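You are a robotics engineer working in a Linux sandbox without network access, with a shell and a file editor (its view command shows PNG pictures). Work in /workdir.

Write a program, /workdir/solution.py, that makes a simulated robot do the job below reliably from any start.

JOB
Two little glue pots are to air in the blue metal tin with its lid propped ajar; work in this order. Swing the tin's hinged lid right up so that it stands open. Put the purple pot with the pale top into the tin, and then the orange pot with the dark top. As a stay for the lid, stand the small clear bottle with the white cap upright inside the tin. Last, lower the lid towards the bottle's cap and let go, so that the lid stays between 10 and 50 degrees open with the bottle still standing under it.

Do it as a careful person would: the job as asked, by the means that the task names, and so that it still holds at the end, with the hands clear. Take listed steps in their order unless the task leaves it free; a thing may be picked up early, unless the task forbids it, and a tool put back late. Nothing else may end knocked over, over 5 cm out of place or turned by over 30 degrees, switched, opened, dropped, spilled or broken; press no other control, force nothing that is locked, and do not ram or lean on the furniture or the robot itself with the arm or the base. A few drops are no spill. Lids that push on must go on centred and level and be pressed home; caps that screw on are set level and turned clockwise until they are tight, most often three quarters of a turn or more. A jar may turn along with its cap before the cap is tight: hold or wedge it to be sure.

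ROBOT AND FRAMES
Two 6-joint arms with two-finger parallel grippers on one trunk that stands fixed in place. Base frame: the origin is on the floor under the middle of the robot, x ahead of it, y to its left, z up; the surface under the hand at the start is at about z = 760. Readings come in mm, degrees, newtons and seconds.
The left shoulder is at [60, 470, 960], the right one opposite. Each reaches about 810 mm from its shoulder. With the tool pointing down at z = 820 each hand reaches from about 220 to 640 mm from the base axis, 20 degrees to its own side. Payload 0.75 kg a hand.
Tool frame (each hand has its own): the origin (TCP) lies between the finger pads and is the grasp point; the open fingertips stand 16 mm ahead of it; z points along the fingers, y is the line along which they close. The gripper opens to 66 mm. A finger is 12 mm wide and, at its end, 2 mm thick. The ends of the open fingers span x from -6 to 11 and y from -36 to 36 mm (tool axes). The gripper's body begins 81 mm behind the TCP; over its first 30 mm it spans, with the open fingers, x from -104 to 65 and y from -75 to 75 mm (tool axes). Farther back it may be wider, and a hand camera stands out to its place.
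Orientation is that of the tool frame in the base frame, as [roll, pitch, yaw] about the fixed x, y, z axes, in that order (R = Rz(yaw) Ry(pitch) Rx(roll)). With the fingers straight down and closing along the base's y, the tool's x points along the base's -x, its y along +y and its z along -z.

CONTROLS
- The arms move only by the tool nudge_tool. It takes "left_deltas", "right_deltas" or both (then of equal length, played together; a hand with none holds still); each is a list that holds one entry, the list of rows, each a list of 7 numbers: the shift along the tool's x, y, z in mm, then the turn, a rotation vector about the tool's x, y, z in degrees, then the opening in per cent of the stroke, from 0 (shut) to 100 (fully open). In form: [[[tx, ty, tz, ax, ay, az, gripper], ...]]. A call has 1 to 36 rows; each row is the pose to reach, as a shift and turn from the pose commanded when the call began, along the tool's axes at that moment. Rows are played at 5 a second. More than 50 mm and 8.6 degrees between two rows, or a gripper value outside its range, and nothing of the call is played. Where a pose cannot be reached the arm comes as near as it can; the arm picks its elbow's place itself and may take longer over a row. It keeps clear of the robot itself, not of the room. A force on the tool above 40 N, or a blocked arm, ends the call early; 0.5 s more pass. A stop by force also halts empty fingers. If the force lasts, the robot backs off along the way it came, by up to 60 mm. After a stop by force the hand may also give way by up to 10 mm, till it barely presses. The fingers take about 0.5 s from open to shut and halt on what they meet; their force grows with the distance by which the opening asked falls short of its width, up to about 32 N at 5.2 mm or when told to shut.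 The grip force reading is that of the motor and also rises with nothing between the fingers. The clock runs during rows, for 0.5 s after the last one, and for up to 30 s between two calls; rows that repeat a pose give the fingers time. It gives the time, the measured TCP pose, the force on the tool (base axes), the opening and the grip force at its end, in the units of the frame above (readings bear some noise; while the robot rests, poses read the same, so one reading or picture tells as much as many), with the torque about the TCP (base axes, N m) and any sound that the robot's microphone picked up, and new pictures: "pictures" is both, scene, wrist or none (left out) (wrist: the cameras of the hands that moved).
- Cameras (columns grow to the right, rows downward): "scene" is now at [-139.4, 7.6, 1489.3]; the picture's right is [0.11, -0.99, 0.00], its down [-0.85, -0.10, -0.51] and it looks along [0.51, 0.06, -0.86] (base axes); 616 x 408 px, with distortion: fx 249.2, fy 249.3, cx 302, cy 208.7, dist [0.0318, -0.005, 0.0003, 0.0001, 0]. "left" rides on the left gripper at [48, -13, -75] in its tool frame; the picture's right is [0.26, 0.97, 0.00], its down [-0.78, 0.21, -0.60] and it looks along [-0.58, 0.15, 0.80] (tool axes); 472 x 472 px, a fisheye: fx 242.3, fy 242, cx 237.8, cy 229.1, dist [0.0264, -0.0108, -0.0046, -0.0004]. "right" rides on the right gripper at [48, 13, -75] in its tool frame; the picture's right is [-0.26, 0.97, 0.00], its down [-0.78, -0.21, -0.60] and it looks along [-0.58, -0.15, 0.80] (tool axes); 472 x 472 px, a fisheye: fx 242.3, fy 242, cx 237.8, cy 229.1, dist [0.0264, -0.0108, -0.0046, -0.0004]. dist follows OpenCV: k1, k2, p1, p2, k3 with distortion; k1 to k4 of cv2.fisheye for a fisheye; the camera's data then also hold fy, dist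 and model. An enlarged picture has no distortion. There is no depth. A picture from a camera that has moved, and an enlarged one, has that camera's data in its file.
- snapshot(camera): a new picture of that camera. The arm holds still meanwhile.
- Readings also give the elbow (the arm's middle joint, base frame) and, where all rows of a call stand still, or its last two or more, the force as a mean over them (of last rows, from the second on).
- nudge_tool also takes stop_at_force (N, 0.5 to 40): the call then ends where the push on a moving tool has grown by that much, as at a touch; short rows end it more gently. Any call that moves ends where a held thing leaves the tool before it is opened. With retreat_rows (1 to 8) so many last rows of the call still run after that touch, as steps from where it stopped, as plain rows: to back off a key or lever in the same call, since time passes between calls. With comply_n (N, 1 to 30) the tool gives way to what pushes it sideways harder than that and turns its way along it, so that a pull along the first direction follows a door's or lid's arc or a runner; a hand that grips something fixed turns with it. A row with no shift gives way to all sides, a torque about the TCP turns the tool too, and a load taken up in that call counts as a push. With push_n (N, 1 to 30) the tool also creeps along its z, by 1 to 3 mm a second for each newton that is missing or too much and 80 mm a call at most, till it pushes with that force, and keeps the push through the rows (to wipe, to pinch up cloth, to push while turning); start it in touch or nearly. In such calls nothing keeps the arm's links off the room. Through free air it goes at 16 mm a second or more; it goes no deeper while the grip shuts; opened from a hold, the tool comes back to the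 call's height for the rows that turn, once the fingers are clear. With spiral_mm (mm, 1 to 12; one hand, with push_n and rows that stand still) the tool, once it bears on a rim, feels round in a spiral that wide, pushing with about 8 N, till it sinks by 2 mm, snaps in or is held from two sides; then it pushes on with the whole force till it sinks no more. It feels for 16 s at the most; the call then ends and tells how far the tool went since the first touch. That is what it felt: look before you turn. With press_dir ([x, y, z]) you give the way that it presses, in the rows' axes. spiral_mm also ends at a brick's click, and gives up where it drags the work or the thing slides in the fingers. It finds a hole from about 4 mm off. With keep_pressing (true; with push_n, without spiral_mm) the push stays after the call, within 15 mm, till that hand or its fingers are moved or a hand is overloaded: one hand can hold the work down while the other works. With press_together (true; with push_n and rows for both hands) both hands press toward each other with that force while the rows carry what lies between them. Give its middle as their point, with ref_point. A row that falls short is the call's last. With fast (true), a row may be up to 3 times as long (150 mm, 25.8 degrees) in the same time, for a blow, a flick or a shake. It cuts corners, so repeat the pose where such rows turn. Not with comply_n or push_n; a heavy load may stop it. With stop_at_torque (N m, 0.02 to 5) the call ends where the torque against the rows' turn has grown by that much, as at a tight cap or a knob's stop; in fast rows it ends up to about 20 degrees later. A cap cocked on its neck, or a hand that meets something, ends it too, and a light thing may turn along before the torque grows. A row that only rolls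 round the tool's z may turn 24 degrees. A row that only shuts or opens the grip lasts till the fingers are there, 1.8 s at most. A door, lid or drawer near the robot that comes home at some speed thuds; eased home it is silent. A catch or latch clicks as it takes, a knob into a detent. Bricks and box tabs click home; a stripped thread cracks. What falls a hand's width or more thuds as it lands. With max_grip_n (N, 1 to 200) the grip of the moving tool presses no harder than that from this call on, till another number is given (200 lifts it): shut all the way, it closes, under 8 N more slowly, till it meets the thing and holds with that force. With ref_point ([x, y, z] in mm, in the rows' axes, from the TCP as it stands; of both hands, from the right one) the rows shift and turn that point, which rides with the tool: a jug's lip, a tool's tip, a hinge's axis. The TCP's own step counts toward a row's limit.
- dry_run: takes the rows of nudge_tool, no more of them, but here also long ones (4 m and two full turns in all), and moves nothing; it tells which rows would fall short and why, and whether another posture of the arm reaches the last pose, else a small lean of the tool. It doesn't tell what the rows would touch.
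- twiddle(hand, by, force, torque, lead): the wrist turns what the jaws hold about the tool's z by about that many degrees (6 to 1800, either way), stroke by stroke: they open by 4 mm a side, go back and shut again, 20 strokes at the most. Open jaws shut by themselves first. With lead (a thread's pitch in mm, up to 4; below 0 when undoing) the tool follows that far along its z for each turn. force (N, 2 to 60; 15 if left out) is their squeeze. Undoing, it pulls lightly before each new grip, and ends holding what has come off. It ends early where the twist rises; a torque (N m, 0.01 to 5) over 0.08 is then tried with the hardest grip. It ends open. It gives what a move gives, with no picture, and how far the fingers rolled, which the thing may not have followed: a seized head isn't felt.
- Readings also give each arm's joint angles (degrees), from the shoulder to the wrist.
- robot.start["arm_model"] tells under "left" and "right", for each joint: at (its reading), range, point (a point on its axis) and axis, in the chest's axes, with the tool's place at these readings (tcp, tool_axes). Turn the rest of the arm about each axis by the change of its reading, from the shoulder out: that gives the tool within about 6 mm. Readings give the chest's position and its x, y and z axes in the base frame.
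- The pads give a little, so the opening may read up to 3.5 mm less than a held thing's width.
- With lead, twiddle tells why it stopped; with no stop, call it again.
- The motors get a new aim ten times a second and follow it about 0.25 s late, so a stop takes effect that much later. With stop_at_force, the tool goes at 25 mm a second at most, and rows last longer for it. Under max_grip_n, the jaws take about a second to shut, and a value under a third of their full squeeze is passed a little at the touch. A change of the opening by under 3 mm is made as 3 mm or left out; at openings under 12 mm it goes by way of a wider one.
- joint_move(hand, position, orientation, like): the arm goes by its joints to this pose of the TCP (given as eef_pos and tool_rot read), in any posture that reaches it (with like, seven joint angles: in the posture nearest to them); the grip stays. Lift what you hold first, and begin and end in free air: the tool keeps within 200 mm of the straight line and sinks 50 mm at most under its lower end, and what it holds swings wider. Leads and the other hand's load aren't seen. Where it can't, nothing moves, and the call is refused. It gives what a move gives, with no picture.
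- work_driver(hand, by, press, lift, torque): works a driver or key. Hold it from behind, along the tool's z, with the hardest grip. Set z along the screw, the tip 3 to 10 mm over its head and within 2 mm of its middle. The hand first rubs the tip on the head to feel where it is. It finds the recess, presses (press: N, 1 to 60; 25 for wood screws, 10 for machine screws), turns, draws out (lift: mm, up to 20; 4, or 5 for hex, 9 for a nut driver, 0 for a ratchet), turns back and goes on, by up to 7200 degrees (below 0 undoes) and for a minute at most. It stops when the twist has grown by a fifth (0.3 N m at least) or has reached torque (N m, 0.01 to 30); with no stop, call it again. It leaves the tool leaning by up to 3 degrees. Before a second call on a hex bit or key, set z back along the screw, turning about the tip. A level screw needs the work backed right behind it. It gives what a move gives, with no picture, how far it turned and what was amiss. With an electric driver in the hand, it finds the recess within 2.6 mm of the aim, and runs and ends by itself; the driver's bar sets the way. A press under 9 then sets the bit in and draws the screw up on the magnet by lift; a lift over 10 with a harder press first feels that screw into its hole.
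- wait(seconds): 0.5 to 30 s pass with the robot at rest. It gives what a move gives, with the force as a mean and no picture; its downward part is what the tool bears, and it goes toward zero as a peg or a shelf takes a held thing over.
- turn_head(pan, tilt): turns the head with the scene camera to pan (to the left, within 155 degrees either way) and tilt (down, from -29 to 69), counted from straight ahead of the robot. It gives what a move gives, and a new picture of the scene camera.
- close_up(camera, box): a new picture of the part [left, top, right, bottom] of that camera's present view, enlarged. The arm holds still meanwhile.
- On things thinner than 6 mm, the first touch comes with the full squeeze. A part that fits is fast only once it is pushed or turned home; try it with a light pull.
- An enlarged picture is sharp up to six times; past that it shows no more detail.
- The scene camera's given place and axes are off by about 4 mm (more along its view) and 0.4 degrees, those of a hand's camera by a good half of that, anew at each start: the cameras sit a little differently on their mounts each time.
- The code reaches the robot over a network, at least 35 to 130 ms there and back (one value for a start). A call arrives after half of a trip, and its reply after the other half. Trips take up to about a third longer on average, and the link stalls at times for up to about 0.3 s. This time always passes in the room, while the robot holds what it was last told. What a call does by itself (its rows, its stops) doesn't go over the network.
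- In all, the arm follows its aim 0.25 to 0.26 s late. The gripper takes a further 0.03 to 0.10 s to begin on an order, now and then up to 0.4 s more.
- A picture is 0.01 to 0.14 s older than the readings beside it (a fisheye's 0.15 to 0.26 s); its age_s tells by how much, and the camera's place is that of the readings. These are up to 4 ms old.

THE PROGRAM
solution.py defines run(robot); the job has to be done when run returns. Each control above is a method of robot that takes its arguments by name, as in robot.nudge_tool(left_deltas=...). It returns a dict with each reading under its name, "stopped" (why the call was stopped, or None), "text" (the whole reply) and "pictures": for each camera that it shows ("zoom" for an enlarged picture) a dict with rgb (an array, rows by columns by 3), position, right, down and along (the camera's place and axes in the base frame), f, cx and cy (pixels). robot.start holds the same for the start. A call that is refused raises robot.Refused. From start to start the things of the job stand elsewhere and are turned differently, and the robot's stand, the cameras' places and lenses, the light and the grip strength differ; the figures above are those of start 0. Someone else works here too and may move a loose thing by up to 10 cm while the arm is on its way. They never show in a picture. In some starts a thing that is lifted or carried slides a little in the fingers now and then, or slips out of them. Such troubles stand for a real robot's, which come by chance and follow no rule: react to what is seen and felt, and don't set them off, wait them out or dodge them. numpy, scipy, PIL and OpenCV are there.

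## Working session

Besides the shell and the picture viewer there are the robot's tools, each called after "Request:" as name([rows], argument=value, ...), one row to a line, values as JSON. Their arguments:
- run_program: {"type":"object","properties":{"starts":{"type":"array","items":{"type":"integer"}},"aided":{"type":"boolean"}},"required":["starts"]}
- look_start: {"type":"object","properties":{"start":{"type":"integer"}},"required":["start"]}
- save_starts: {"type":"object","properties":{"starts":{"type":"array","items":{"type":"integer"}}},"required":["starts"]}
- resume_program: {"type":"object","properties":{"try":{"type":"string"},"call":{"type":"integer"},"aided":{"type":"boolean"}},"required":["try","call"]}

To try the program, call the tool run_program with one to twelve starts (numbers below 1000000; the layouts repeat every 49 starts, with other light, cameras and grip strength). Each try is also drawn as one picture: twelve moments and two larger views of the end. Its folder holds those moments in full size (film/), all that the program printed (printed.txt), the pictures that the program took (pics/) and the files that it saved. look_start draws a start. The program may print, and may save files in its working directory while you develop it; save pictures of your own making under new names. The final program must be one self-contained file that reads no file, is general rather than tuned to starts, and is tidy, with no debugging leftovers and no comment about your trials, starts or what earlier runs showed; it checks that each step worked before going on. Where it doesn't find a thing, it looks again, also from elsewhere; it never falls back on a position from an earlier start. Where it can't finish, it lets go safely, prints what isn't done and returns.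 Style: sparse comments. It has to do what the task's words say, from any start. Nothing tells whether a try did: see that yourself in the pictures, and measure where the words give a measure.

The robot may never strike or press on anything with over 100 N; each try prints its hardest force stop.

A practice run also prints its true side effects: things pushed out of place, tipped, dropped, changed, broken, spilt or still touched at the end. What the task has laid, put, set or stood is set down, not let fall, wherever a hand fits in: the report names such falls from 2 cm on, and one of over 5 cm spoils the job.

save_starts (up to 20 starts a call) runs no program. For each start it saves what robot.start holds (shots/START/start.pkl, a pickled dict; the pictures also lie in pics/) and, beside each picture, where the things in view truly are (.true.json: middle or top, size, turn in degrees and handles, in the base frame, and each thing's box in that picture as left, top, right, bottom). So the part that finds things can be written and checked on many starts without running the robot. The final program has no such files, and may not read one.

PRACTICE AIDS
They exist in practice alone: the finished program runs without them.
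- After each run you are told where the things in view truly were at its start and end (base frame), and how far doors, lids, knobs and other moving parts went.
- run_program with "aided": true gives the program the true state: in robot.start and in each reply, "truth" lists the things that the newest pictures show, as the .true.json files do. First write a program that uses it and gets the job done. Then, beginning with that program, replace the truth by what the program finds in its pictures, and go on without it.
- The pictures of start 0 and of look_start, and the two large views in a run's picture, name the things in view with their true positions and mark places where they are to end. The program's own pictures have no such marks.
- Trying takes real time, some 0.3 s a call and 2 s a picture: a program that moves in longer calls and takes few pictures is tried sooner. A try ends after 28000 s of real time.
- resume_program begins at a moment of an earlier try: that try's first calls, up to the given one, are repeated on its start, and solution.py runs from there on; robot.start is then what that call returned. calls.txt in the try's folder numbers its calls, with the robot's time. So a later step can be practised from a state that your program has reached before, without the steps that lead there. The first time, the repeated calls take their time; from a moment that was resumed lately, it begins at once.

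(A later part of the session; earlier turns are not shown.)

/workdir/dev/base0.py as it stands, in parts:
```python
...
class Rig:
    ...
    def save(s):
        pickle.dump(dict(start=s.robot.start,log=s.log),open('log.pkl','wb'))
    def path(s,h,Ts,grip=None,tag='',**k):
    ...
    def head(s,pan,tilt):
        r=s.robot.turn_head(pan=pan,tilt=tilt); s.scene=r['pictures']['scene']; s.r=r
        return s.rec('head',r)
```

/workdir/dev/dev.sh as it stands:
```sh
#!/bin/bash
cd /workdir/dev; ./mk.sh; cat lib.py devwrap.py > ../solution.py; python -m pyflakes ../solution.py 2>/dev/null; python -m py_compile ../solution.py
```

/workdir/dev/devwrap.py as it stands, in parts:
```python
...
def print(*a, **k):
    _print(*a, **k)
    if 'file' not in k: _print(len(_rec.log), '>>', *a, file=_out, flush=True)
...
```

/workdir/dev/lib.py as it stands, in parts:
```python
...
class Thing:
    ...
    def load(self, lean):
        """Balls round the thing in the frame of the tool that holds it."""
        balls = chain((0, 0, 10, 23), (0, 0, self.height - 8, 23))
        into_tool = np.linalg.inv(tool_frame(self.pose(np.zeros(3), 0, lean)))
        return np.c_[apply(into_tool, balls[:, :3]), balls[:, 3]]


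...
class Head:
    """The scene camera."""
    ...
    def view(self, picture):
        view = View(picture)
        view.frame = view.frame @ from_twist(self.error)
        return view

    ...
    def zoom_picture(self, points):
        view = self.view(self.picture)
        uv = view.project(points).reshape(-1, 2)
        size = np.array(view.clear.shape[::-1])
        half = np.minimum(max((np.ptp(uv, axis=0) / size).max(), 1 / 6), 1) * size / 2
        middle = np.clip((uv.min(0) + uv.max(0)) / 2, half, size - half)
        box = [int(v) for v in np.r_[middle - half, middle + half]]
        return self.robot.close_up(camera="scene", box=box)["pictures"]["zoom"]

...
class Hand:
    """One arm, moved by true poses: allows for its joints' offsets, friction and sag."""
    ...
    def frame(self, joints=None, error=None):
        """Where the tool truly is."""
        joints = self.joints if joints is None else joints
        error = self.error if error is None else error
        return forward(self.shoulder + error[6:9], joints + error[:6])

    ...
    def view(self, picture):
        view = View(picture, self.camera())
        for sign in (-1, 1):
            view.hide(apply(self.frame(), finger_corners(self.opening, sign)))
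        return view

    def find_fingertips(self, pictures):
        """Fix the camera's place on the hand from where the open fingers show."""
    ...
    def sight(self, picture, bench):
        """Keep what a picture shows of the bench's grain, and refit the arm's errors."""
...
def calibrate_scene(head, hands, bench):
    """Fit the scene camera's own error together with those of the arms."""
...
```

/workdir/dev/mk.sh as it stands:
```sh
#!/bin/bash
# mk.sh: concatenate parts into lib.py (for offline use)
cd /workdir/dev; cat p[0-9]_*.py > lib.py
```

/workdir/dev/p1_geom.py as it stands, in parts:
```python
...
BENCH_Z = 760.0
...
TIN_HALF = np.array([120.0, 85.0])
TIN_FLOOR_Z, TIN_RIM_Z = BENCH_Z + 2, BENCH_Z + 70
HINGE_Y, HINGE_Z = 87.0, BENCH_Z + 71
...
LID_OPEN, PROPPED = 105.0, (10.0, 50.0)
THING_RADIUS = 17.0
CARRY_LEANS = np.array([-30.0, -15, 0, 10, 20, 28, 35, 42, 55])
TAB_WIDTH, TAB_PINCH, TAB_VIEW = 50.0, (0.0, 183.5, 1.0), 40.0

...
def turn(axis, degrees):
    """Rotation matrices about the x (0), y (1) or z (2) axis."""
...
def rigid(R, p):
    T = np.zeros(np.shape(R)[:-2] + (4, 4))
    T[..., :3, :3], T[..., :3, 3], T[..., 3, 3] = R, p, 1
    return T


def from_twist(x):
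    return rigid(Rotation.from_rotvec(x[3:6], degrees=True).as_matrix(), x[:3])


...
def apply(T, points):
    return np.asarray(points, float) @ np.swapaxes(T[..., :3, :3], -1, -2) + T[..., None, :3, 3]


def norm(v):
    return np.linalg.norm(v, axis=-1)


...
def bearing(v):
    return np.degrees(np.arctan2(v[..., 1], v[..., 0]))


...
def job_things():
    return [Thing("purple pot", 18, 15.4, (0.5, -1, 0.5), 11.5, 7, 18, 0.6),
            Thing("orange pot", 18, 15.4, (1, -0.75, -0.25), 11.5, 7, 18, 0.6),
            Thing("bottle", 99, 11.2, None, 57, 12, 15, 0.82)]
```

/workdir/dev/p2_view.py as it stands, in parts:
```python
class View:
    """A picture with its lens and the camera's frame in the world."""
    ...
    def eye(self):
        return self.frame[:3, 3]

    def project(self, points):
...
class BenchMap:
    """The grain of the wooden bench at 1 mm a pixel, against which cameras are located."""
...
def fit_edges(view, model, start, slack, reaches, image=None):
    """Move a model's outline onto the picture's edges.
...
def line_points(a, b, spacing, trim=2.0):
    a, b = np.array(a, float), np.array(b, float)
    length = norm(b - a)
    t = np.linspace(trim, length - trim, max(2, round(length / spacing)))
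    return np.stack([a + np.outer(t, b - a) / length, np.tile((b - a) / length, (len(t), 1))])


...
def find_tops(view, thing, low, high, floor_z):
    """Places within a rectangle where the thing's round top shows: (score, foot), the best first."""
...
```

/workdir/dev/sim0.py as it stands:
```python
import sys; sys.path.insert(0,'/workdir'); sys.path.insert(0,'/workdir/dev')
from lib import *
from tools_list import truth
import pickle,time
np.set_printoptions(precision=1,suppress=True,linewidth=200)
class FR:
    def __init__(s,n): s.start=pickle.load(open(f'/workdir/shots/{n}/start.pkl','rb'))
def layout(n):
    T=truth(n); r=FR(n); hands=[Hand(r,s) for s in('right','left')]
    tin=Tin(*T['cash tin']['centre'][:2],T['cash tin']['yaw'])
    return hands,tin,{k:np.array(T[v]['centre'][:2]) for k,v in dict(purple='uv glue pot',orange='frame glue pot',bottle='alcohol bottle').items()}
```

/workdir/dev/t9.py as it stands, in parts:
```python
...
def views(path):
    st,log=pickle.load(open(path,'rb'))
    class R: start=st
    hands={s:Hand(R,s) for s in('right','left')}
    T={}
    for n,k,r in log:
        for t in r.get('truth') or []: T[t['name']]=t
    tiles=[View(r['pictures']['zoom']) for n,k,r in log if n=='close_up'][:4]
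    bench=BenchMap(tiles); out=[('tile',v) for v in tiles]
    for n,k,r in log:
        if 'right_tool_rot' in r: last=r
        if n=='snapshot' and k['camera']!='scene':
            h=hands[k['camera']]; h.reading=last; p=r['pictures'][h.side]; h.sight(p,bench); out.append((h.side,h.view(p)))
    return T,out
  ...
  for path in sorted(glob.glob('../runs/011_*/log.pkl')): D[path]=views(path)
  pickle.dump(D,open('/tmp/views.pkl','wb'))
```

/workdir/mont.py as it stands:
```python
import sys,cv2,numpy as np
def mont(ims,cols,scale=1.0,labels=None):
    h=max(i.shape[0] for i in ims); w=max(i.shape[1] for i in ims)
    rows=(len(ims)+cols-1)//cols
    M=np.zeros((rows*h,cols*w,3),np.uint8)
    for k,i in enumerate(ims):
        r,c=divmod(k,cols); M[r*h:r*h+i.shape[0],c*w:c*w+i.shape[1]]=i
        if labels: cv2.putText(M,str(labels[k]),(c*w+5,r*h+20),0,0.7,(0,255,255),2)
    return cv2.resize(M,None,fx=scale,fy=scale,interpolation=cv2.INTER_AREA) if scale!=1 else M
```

Request:
run_program(starts=[3], aided=true)

```text
start 3: the program ran to its end; ended at 341 s after 167 calls; force stops 0; side effects: none; picture: runs/013_start3/film.png
truly, at the start (base frame, mm): cash tin lid middle [427.0, -89.0, 832.0], turned to -0.0 degrees (shut 0.0, open 105.0); uv glue pot middle [395.0, -422.0, 769.0], turned 71.0 degrees; cash tin middle [428.0, -89.0, 795.0], turned -96.0 degrees; frame glue pot middle [391.0, -257.0, 769.0], turned 43.0 degrees; alcohol bottle middle [392.0, 73.0, 808.0], turned 73.0 degrees; uv curing lamp plug middle [565.0, 470.0, 802.0], turned 90.0 degrees; opening pick middle [402.0, 600.0, 760.0], turned 90.0 degrees; wireless charging pad plug middle [565.0, 320.0, 802.0], turned 90.0 degrees; nylon spudger middle [330.0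, 600.0, 762.0], turned 90.0 degrees; ultrasonic bath plug middle [565.0, 660.0, 802.0], turned 90.0 degrees; opening pick middle [402.0, 660.0, 760.0], turned 90.0 degrees; uv curing lamp cord middle [637.0, 434.0, 778.0]; lid middle [392.0, 73.0, 852.0], turned 73.0 degrees; ultrasonic bath cord middle [649.0, 621.0, 777.0]
truly, at the end (base frame, mm): cash tin lid middle [347.0, -92.0, 861.0], turned to 19.5 degrees (shut 0.0, open 105.0); uv glue pot middle [323.0, -113.0, 773.0], turned 72.0 degrees; cash tin middle [343.0, -92.0, 795.0], turned -96.0 degrees; frame glue pot middle [337.0, -160.0, 773.0], turned 29.0 degrees; alcohol bottle middle [330.0, -49.0, 812.0], turned 74.0 degrees; nylon spudger middle [330.0, 600.0, 762.0], turned 90.0 degrees; opening pick middle [402.0, 600.0, 760.0], turned 90.0 degrees; opening pick middle [402.0, 660.0, 760.0], turned 90.0 degrees; uv curing lamp plug middle [565.0, 470.0, 802.0], turned 90.0 degrees; steel screw dish middle [550.0, -450.0, 767.0], turned 90.0 degrees; ultrasonic bath plug middle [565.0, 660.0, 802.0], turned 90.0 degrees; wireless charging pad plug middle [565.0, 320.0, 802.0], turned 90.0 degrees
truly, parts that move: cash tin lid turns from 0 (shut) to 105 (open) degrees: -0 at the start, -0 to 105 on the way, 19.5 at the end; parts box lid turns from 0 (shut) to 150 (open) degrees: -0 at the start, -0 to -0 on the way, -0 at the end; blower bulb slides from 0 (shut) to 14 (open) mm: -0 at the start, -0 to -0 on the way, -0 at the end; black swivel cap turns from 0 (shut) to 360 (open) degrees: -2.8 at the start, -2.8 to -2.8 on the way, -2.8 at the end; purple tweezers leg turns from 0 (shut) to 1 (open) degrees: -0 at the start, -0 to -0 on the way, -0 at the end
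Next: open the lid
Trouble: the tin is not where it was
Next: open the lid
Next: put the purple pot into the tin
Next: put the orange pot into the tin
Next: put the bottle into the tin
Next: lower the lid onto the bottle
Not done: []
```

```bash
cd /workdir; d=$(ls -d runs/* | tail -1); echo $d; cut -c1-200 $d/log.txt | head -150
```

```text
runs/013_start3
1   T cash tin lid -0.00
1   T uv glue pot [395.0, -422.0, 769.0]  0
1   T cash tin [428.0, -89.0, 795.0] -96.00 0
1   T frame glue pot [391.0, -257.0, 769.0]  0
1   T alcohol bottle [392.0, 73.0, 808.0]  0
39 scene tin Tin(435.4,-85.0,-95.8,-0.0) all=0.75 body=1.00 label=0.28 lid=0.78 tab=1.00
40 spot purple pot 0.98 [ 401.5 -417.2  760. ] False
42 spot orange pot 1.00 [ 396.4 -252.6  760. ] False
43 spot bottle 0.59 [474.9 161.7 760. ] False
43 spot bottle 0.55 [475.  308.9 760. ] False
43 spot bottle 0.54 [534.1 268.5 760. ] False
44 spot bottle 1.00 [396.5  77.  760. ] False
44 >> Next: open the lid
44 swing right 1 0.00 [56. 56. 56. 56. 56. 56. 56. 56. 56. 56. 56. 56. 56. 56. 56. 56. 56. 56. 56. 56. 56. 56.] 0.65
46   T cash tin [365.0, -91.0, 795.0] -96.00 0
47   T cash tin [348.0, -91.0, 795.0] -96.00 0
47 wrist tin Tin(434.6,-84.9,-95.7,-0.0) all=0.03 body=0.06 lid=0.03 tab=0.00
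47 >> Trouble: the tin is not where it was
50 scene tin Tin(448.5,-97.5,-95.9,-0.0) all=0.32 body=0.00 label=0.56 lid=0.21 tab=0.63
51 scene tin Tin(354.7,-87.5,-95.9,0.0) all=0.99 body=1.00 label=1.00 lid=0.99 tab=1.00
52 spot purple pot 1.00 [ 401.4 -417.3  760. ] False
53 spot orange pot 1.00 [ 396.4 -252.6  760. ] False
54 spot bottle 1.00 [396.6  77.  760. ] False
54 >> Next: open the lid
54 swing right 1 0.00 [24. 24. 24. 24. 24. 24. 24. 24. 24. 24. 24. 24. 24. 24. 24. 24. 24. 24. 24. 24. 24. 24.] 0.69
57 wrist tin Tin(355.9,-88.5,-96.0,0.0) all=0.97 body=1.00 label=1.00 lid=0.90 tab=1.00
60 wrist tin Tin(357.5,-88.2,-95.7,0.0) all=0.82 body=0.12 label=1.00 lid=0.88 tab=0.93
61 at tab [ 0.6 -0.1  0.2]
62   T cash tin [348.0, -90.0, 795.0] -96.00 0
63   T cash tin lid 11.10
63   T cash tin [348.0, -92.0, 795.0] -96.00 0
63 lid 12.44 [ 1.9 -0.1  5.2] 50.00
64   T cash tin lid 25.80
64 lid 24.88 [ 0.7  0.1 -0.3] 50.00
65   T cash tin lid 39.30
65   T cash tin [347.0, -92.0, 795.0] -96.00 0
65 lid 37.31 [-1.3  0.7 -1.5] 50.00
66   T cash tin lid 51.90
66 lid 49.75 [-1.6  0.3 -1. ] 50.00
67   T cash tin lid 63.50
67   T cash tin [346.0, -92.0, 795.0] -96.00 0
67 lid 62.19 [1.2 0.5 1.5] 50.00
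68   T cash tin lid 76.30
68   T cash tin [346.0, -93.0, 795.0] -96.00 0
68 lid 74.63 [1.5 0.7 1.4] 50.00
69   T cash tin lid 89.20
69   T cash tin [346.0, -92.0, 795.0] -96.00 0
69 lid 87.06 [-0.1 -0.8  1.5] 50.00
70   T cash tin lid 100.70
70   T cash tin [348.0, -93.0, 795.0] -96.00 0
70 lid 99.50 [1.3 1.1 1.3] 50.00
71   T cash tin lid 103.20
71   T cash tin [351.0, -93.0, 795.0] -96.00 0
71 lid 102.50 [0.5 0.1 0.5] 50.00
72   T cash tin lid 105.00
76 scene tin Tin(356.4,-89.3,-95.6,103.9) all=0.85 body=0.68 lid=1.00 tab=0.97
77 spot purple pot 1.00 [ 401.4 -417.3  760. ] False
78 spot orange pot 1.00 [ 396.4 -252.6  760. ] False
79 spot bottle 1.00 [396.6  77.  760. ] False
79 >> Next: put the purple pot into the tin
79 carry purple pot right 3.51 [[ 403.8 -414.9  838.    45.     0.     0. ] [ 403.8 -414.9  780.5   45.     0.     0. ]] [ 338.7 -107.6  782.5   45.     0.     0. ] 4 884.84
81 spot purple pot 0.96 [ 402.  -417.5  760. ] False
84 spot purple pot 0.95 [ 402.2 -417.3  760. ] False
85 at thing [-0.2 -0.3 -0.4]
86 width 32.90
87   T uv glue pot [395.0, -421.0, 826.0]  0
88   T uv glue pot [304.0, -275.0, 856.0]  1
89   T uv glue pot [331.0, -116.0, 863.0]  0
90 wrist tin Tin(357.6,-89.0,-95.6,104.5) all=0.88 body=0.79 lid=1.00
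91   T uv glue pot [332.0, -113.0, 810.0]  0
92   T uv glue pot [331.0, -113.0, 773.0]  0
92 at floor [ 0.5 -0.6 -0.6] 32.90
96 spot purple pot 0.81 [ 337.4 -108.9  760. ] False
99 scene tin Tin(356.3,-89.3,-95.6,103.9) all=0.83 body=0.63 lid=1.00 tab=1.00
100 spot orange pot 1.00 [ 396.4 -252.6  760. ] False
101 spot bottle 1.00 [396.6  77.  760. ] False
101 >> Next: put the orange pot into the tin
101 carry orange pot right 8.78 [[ 396.4 -250.9  838.4   90.    10.     0. ] [ 396.4 -250.9  780.9   90.    10.     0. ]] [ 350.2 -154.8  782.9   75.    10.     0. ] 5 891.14
104 spot orange pot 1.00 [ 397.2 -252.7  760. ] False
106 spot orange pot 0.99 [ 397.  -252.9  760. ] False
107 at thing [1.4 0.4 1.1]
108   T frame glue pot [388.0, -257.0, 769.0]  0
108 width 31.80
109   T frame glue pot [390.0, -256.0, 826.0]  0
110   T frame glue pot [345.0, -160.0, 868.0]  0
111 wrist tin Tin(355.8,-89.6,-95.6,105.2) all=0.92 body=0.88 lid=0.96
112   T frame glue pot [344.0, -157.0, 811.0]  0
113   T frame glue pot [344.0, -159.0, 810.0]  0
114   T frame glue pot [345.0, -161.0, 774.0]  0
114 at floor [-0.9  1.4 -0.4] 31.80
115   T frame glue pot [345.0, -161.0, 773.0]  0
118 spot orange pot 0.99 [ 350.8 -155.8  760. ] False
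121 scene tin Tin(356.4,-89.3,-95.5,103.9) all=0.83 body=0.65 lid=1.00 tab=0.97
122 spot bottle 1.00 [396.6  77.  760. ] False
122 >> Next: put the bottle into the tin
122 carry bottle left 1.15 [[396.6  74.5 899.3 -90.   10.    0. ] [396.6  74.5 821.5 -90.   10.    0. ]] [342.8 -45.3 823.5 -90.   10.    0. ] 12 932.07
125 spot bottle 0.79 [396.3  76.9 760. ] False
127 spot bottle 0.83 [396.   77.5 760. ] False
128 at thing [-0.2 -0.5 -0.4]
129 width 31.80
130   T alcohol bottle [393.0, 73.0, 881.0]  0
131   T alcohol bottle [338.0, -48.0, 911.0]  1
132 wrist tin Tin(356.3,-91.5,-95.6,104.0) all=0.78 body=0.80 lid=0.72
133   T alcohol bottle [337.0, -49.0, 846.0]  0
134   T alcohol bottle [338.0, -49.0, 845.0]  0
135   T alcohol bottle [338.0, -50.0, 813.0]  0
135 at floor [ 0.   0.5 -2. ] 31.80
136   T alcohol bottle [338.0, -50.0, 812.0]  0
139 spot bottle 0.67 [344.4 -48.7 760. ] False
142 scene tin Tin(356.4,-89.2,-95.5,103.9) all=0.83 body=0.64 lid=1.00 tab=0.97
142 >> Next: lower the lid onto the bottle
142 swing right 1 0.00 [44. 44. 44. 44. 44. 44. 44. 44. 44. 44. 44. 44. 44. 44. 44. 44. 44. 44. 44.] 0.47
145 wrist tin Tin(351.7,-89.3,-95.4,106.3) all=0.78 lid=0.84 tab=0.67
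151 wrist tin Tin(351.2,-89.2,-95.4,106.3) all=0.98 lid=0.97 tab=1.00
152 at tab [ 0.4  0.6 -0.6]
153   T cash tin lid 104.90
154   T cash tin lid 94.60
154 lid 95.64 [-1.1  0.   0.4] 50.00
155   T cash tin lid 82.40
155 lid 84.99 [ 2.8 -0.5  1.5] 49.60
156   T cash tin lid 73.30
156   T uv glue pot [331.0, -114.0, 773.0]  0
156   T cash tin [351.0, -94.0, 795.0] -96.00 0
156   T frame glue pot [344.0, -161.0, 773.0]  0
156   T alcohol bottle [338.0, -51.0, 812.0]  0
156 lid 74.34 [-2.6  0.3  1.3] 49.60
157   T cash tin lid 63.10
157   T uv glue pot [326.0, -114.0, 773.0]  0
157   T cash tin [346.0, -94.0, 795.0] -96.00 0
157   T frame glue pot [340.0, -161.0, 773.0]  0
157   T alcohol bottle [333.0, -51.0, 812.0]  0
157 lid 63.70 [0.2 0.5 0.7] 50.00
158   T cash tin lid 53.70
158   T uv glue pot [324.0, -115.0, 773.0]  0
158   T cash tin [343.0, -94.0, 795.0] -96.00 0
158   T frame glue pot [338.0, -162.0, 773.0]  0
158   T alcohol bottle [331.0, -51.0, 812.0]  0
158 lid 53.05 [-1.1  1.3 -1.9] 50.00
159   T cash tin lid 44.30
159   T uv glue pot [319.0, -112.0, 773.0]  0
159   T cash tin [339.0, -92.0, 795.0] -96.00 0
159   T frame glue pot [333.0, -160.0, 773.0]  0
159   T alcohol bottle [326.0, -49.0, 812.0]  0
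159 lid 42.40 [ 0.7 -0.3 -5.9] 49.60
160   T cash tin lid 31.30
160   T uv glue pot [321.0, -111.0, 773.0]  0
160   T cash tin [340.0, -91.0, 795.0] -96.00 0
160   T frame glue pot [334.0, -159.0, 773.0]  0
160   T alcohol bottle [328.0, -48.0, 812.0]  0
160 lid 31.75 [ 3.2 -2.3 -0.3] 49.60
```

```bash
cd /workdir; d=$(ls -d runs/* | tail -1); cut -c1-200 $d/log.txt | tail -n +151 | grep -v "glue pot"
```

```text
161   T cash tin lid 21.10
161   T cash tin [342.0, -92.0, 795.0] -96.00 0
161   T alcohol bottle [329.0, -49.0, 812.0]  0
161 lid 21.10 [ 0.4 -1.2 -1.7] 49.60
162   T cash tin lid 19.50
162   T cash tin [343.0, -92.0, 795.0] -96.00 0
162   T alcohol bottle [330.0, -49.0, 812.0]  0
162 lid 18.10 [-2.2 -0.4 -5.4] 50.00
167 scene tin Tin(349.3,-88.3,-95.3,19.7) all=0.91 body=0.86 label=1.00 lid=0.89 tab=1.00
167 >> Not done: []
```

View /workdir/runs/013_start3/film.png

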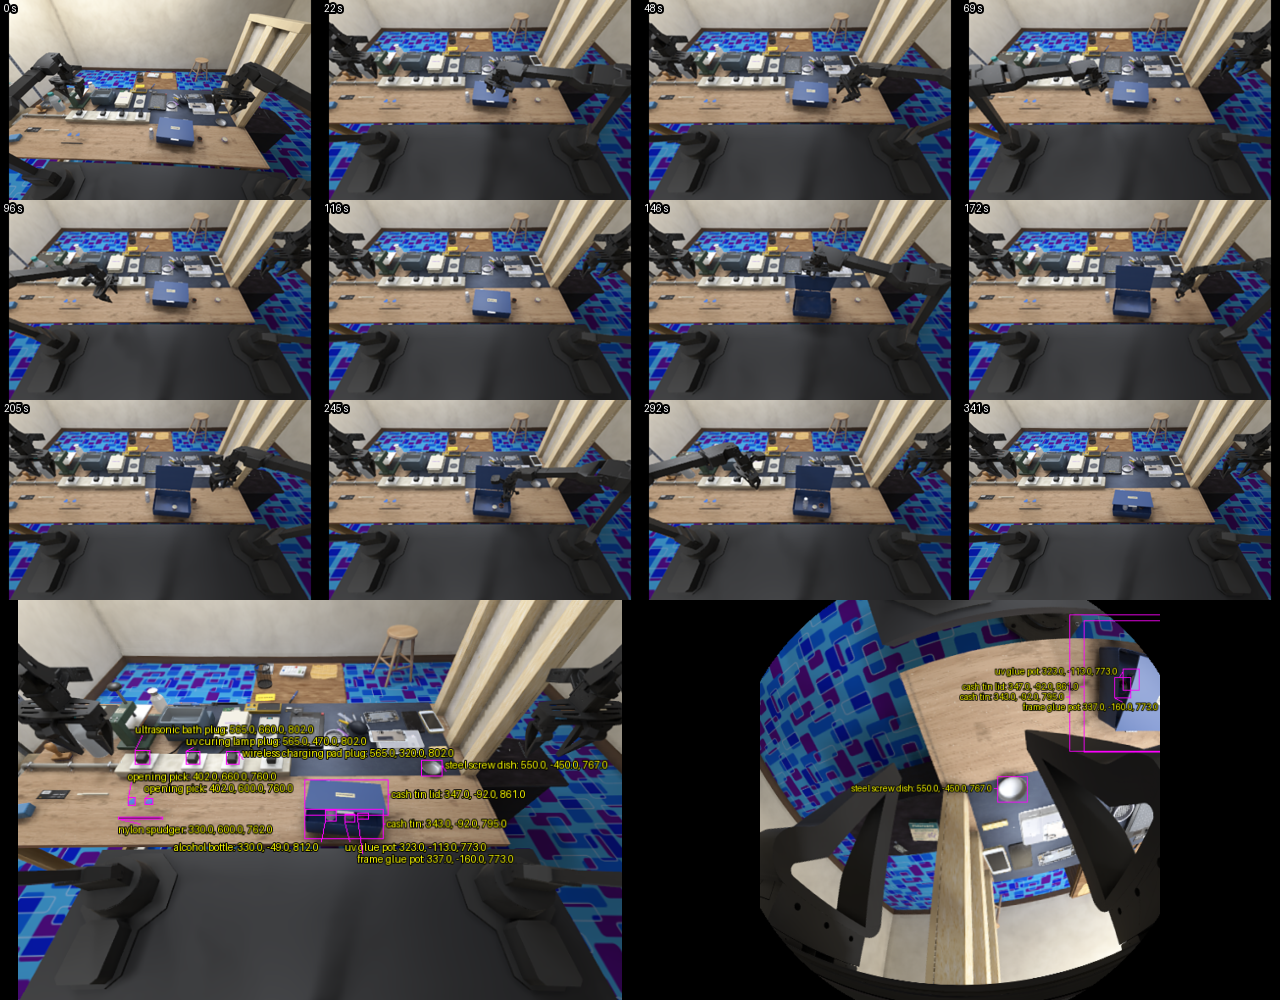

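```bash
cd /workdir/dev; cat > show.py <<'E'
import sys,pickle,numpy as np; sys.path.insert(0,'/workdir')
from mont import mont
from PIL import Image
# show.py run call call ... (call numbers as in log.txt; nearest earlier picture)
st,log=pickle.load(open(f'/workdir/runs/{sys.argv[1]}/log.pkl','rb'))
ims=[];lab=[]
for a in sys.argv[2:]:
    i=int(a)-1
    while not log[i][2].get('pictures'): i-=1
    for k,p in log[i][2]['pictures'].items(): ims.append(np.asarray(p['rgb'],np.uint8)); lab.append(f'{i+1} {k}')
cols=min(len(ims),3 if max(i.shape[1] for i in ims)>500 else 4)
Image.fromarray(mont(ims,cols,min(1,1500/(cols*max(i.shape[1] for i in ims))),lab)).save('/workdir/pics/m1.png')
E
python show.py 013_start3 84 96 106 118 125 127 132 139 145 151 90 60
```

```text
(no output)
```

View /workdir/pics/m1.png

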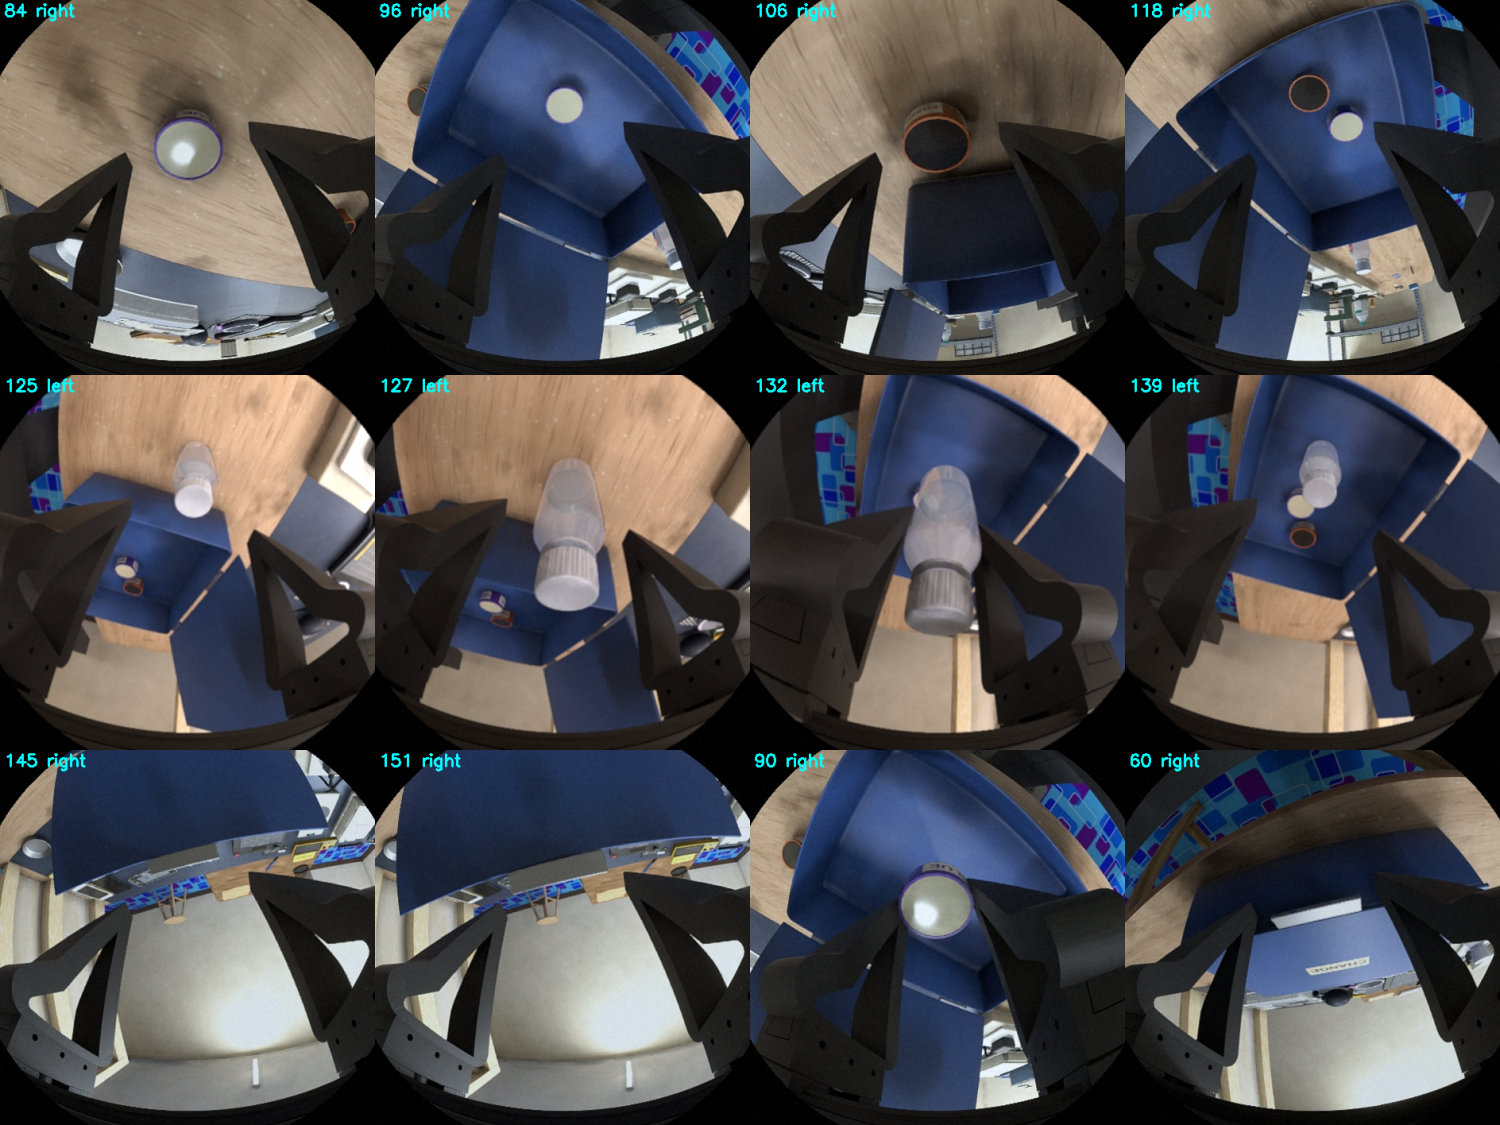

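```bash
cd /workdir/dev; python - <<'E'
s=open('p2_view.py').read()
s+='''def bottle_outline(eye):
    """Points and tangents on the bottle's edges that show from eye, all in the bottle's own frame."""
    outward = turn(2, np.arange(0, 360, 10))[..., 0]
    parts = []
    for radius, low, high in BOTTLE_PARTS:
        facing = outward @ eye > radius
        arcs = [(low, facing | (eye[2] < low))] + [(high, facing | (eye[2] > high))] * (radius < THING_RADIUS)
        for height, shows in arcs:
            parts.append(np.stack([(radius - 0.3) * outward + [0, 0, height], outward @ turn(2, 90).T])[:, shows])
        if norm(eye[:2]) > 2 * radius:
            for side in (-1, 1):
                edge = radius * turn(2, bearing(eye) + side * np.degrees(np.arccos(radius / norm(eye[:2]))))[:, 0]
                parts.append(line_points(edge + [0, 0, low], edge + [0, 0, high], 2.5))
    return np.concatenate(parts, 1)


def fit_bottle(view, frame, slack, reaches):
    """Refine the bottle's frame; slack is a twist in its own axes. Gives it and the share of edges found."""
    def model(x):
        points, tangents = bottle_outline(apply(np.linalg.inv(frame @ from_twist(x)), [view.eye])[0])
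        return lambda x: (apply(frame @ from_twist(x), points), tangents @ (frame @ from_twist(x))[:3, :3].T)

    x, in_view, found = fit_edges(view, model, np.zeros(6), np.array(slack), reaches)
    return frame @ from_twist(x), found.sum() / max(in_view.sum(), 0.5 * len(found))


'''
open('p2_view.py','w').write(s)
s=open('p1_geom.py').read()
s=s.replace("THING_RADIUS = 17.0\n","THING_RADIUS = 17.0\nBOTTLE_PARTS = [(THING_RADIUS, 0.5, 62), (11.5, 85, 99)]\n").replace("BENCH_Z + 2, BENCH_Z + 70","BENCH_Z + 4, BENCH_Z + 70")
open('p1_geom.py','w').write(s)
E
./mk.sh; cat > replay.py <<'E'
from sim0 import *
from PIL import Image
from mont import mont
def replay(run,upto=None):
    """calibrated views of all pictures of a run: {call: (camera, view, truth, hand)}"""
    st,log=pickle.load(open(f'/workdir/runs/{run}/log.pkl','rb'))
    class R: start=st
    hands={s:Hand(R,s) for s in('right','left')}; head=Head(R); T={}; out={}
    tiles=[r['pictures']['zoom'] for n,k,r in log if n=='close_up'][:4]
    bench=BenchMap([View(t) for t in tiles]); pics={'right':[],'left':[]}; cal=False
    for i,(n,k,r) in enumerate(log[:upto],1):
        T=dict(T)
        for t in r.get('truth') or []: T[t['name']]=t
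        if 'right_tool_rot' in r: last=r
        for cam,p in (r.get('pictures') or {}).items():
            cam=k.get('camera',cam)
            if cam in hands:
                h=hands[cam]; h.reading=last; h.sight(p,bench); pics[cam].append(p)
                if len(pics[cam])==6: h.find_fingertips(pics[cam])
                if len(pics['left'])==6 and not cal:
                    cal=True; calibrate_scene(head,list(hands.values()),bench); bench=BenchMap([head.view(t) for t in tiles])
                if cal: out[i]=(cam,h.view(p),T,copy(h))
            elif cal: out[i]=(cam,head.view(p),T,None)
    return out
def draw(view,pts,col=(0,255,0),scale=2):
    im=cv2.resize(view.rgb.astype(np.uint8),None,fx=scale,fy=scale)
    for u,v in (view.project(pts)+.5)*scale-.5: cv2.circle(im,(int(round(np.clip(u,-99,9999))),int(round(np.clip(v,-99,9999)))),1,col,-1)
    return im
def crop(im,view,c,half,scale=2):
    u,v=((view.project(c))*scale).astype(int); im=np.pad(im,((half,half),(half,half),(0,0)))
    u=np.clip(u,0,im.shape[1]-2*half); v=np.clip(v,0,im.shape[0]-2*half)
    return im[v:v+2*half,u:u+2*half]
def save(ims,cols,labels=None,scale=1): Image.fromarray(mont(ims,cols,scale,labels)).save('/workdir/pics/m1.png')
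E
cat > t11.py <<'E'
from replay import *
V=replay('013_start3'); rng=np.random.default_rng(0); ims=[]
items=[(V[125][1],(396.6,77,760)),(V[127][1],(396.6,77,760)),(V[139][1],(343.5,-46,764)),(V[122][1],(396.6,77,760))]
D=pickle.load(open('/tmp/views.pkl','rb')); b=job_things()[2]
for path,(T,vs) in D.items():
    c=np.array(T['alcohol bottle']['centre'][:2])
    for kind,v in vs:
        if kind=='left':
            H=find_tops(v,b,c-20,c+20,760)
            if H: items.append((v,H[0][1]))
for v,c in items:
    r=[fit_bottle(v,rigid(np.eye(3),c+np.r_[rng.normal(size=2)*2,0]),[5,5,1,.01,.01,.01],(5,3,1.5)) for _ in range(3)]
    w=[fit_bottle(v,rigid(np.eye(3),c+turn(2,a)[:,0]*d),[5,5,1,.01,.01,.01],(5,3,1.5))[1] for a in(0,90,180,270) for d in(15,40)]
    print(np.mean([F[:3,3]-c for F,s in r],0),np.std([F[:3,3] for F,s in r],0).max().round(1),[round(float(s),2) for F,s in r],'wrong %.2f %.2f'%(max(w[::2]),max(w[1::2])))
    F=r[0][0]; ims.append(crop(draw(v,apply(F,bottle_outline(v.eye-F[:3,3])[0])),v,np.add(c,[0,0,70]),200))
save(ims[:12],4,scale=.9)
E
python t11.py
```

```text
[-0.4 -0.6 -0.2] 0.0 [0.89, 0.89, 0.89] wrong 0.41 0.39
[-0.7 -0.9 -0. ] 0.0 [1.0, 1.0, 1.0] wrong 0.58 0.46
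[-0.3 -0.7  0.7] 0.0 [0.95, 0.95, 0.95] wrong 0.40 0.46
[ 1.1  0.1 -1.1] 0.0 [0.84, 0.84, 0.8] wrong 0.51 0.37
[-0.1  0.6  0.3] 0.0 [0.89, 0.89, 0.89] wrong 0.48 0.43
[-0.4  0.4  0.7] 0.0 [0.9, 0.91, 0.91] wrong 0.41 0.33
[-0.3 -0.1  0.3] 0.0 [0.84, 0.85, 0.83] wrong 0.59 0.40
[ 0.2 -0.  -0.3] 0.0 [0.78, 0.79, 0.76] wrong 0.38 0.36
[-0.4  0.4  0.9] 0.0 [0.87, 0.88, 0.88] wrong 0.35 0.47
[-0.5 -0.2  0.7] 0.0 [0.85, 0.86, 0.86] wrong 0.46 0.37
[-0.   0.6  0.2] 0.0 [0.91, 0.91, 0.91] wrong 0.57 0.41
[-0.   0.2  0.3] 0.0 [0.91, 0.92, 0.92] wrong 0.42 0.36
[-0.2 -0.   0.2] 0.0 [0.84, 0.84, 0.85] wrong 0.45 0.40
[ 0.2 -0.1 -0.3] 0.0 [0.88, 0.88, 0.88] wrong 0.48 0.44
[-0.3  0.1  0.5] 0.0 [0.93, 0.9, 0.92] wrong 0.47 0.45
[ 0.1 -0.2 -0.1] 0.0 [0.85, 0.85, 0.85] wrong 0.48 0.49
[ 0.5  0.2 -0.6] 0.0 [0.95, 0.95, 0.95] wrong 0.52 0.33
[ 0.4 -0.8 -1.4] 0.0 [0.95, 0.95, 0.95] wrong 0.47 0.36
[ 0.7  0.  -1.1] 0.0 [0.96, 0.96, 0.96] wrong 0.37 0.34
[ 0.5 -0.3 -0.5] 0.0 [0.75, 0.76, 0.75] wrong 0.51 0.40
[-0.  -0.1  0.1] 0.0 [0.95, 0.95, 0.95] wrong 0.36 0.34
[ 0.1 -0.1 -0.2] 0.0 [0.94, 0.93, 0.94] wrong 0.42 0.39
[ 0.2  0.  -0.2] 0.0 [0.8, 0.8, 0.8] wrong 0.49 0.36
[-0.2  0.4  0.7] 0.0 [0.92, 0.91, 0.92] wrong 0.45 0.38
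[-0.9 -0.1  1.1] 0.0 [0.88, 0.88, 0.88] wrong 0.53 0.44
[-0.3  0.2  0.7] 0.0 [0.85, 0.85, 0.85] wrong 0.60 0.39
[ 0.3 -0.5 -1. ] 0.0 [0.98, 0.97, 0.98] wrong 0.49 0.35
[ 0.1  0.1 -0.1] 0.0 [0.98, 0.97, 0.97] wrong 0.50 0.39
[ 0.5 -0.2 -0.9] 0.0 [0.7, 0.68, 0.7] wrong 0.43 0.26
[ 0.4 -0.8 -1.1] 0.1 [0.92, 0.92, 0.94] wrong 0.36 0.33
[ 0.3  0.1 -0.4] 0.0 [0.84, 0.82, 0.85] wrong 0.35 0.38
[ 0.3  0.2 -0.5] 0.0 [0.78, 0.78, 0.78] wrong 0.53 0.35
[ 1.  -0.7 -1.3] 0.0 [0.88, 0.88, 0.88] wrong 0.50 0.47
[ 0.8  0.6 -1.9] 0.0 [0.93, 0.94, 0.94] wrong 0.52 0.37
```

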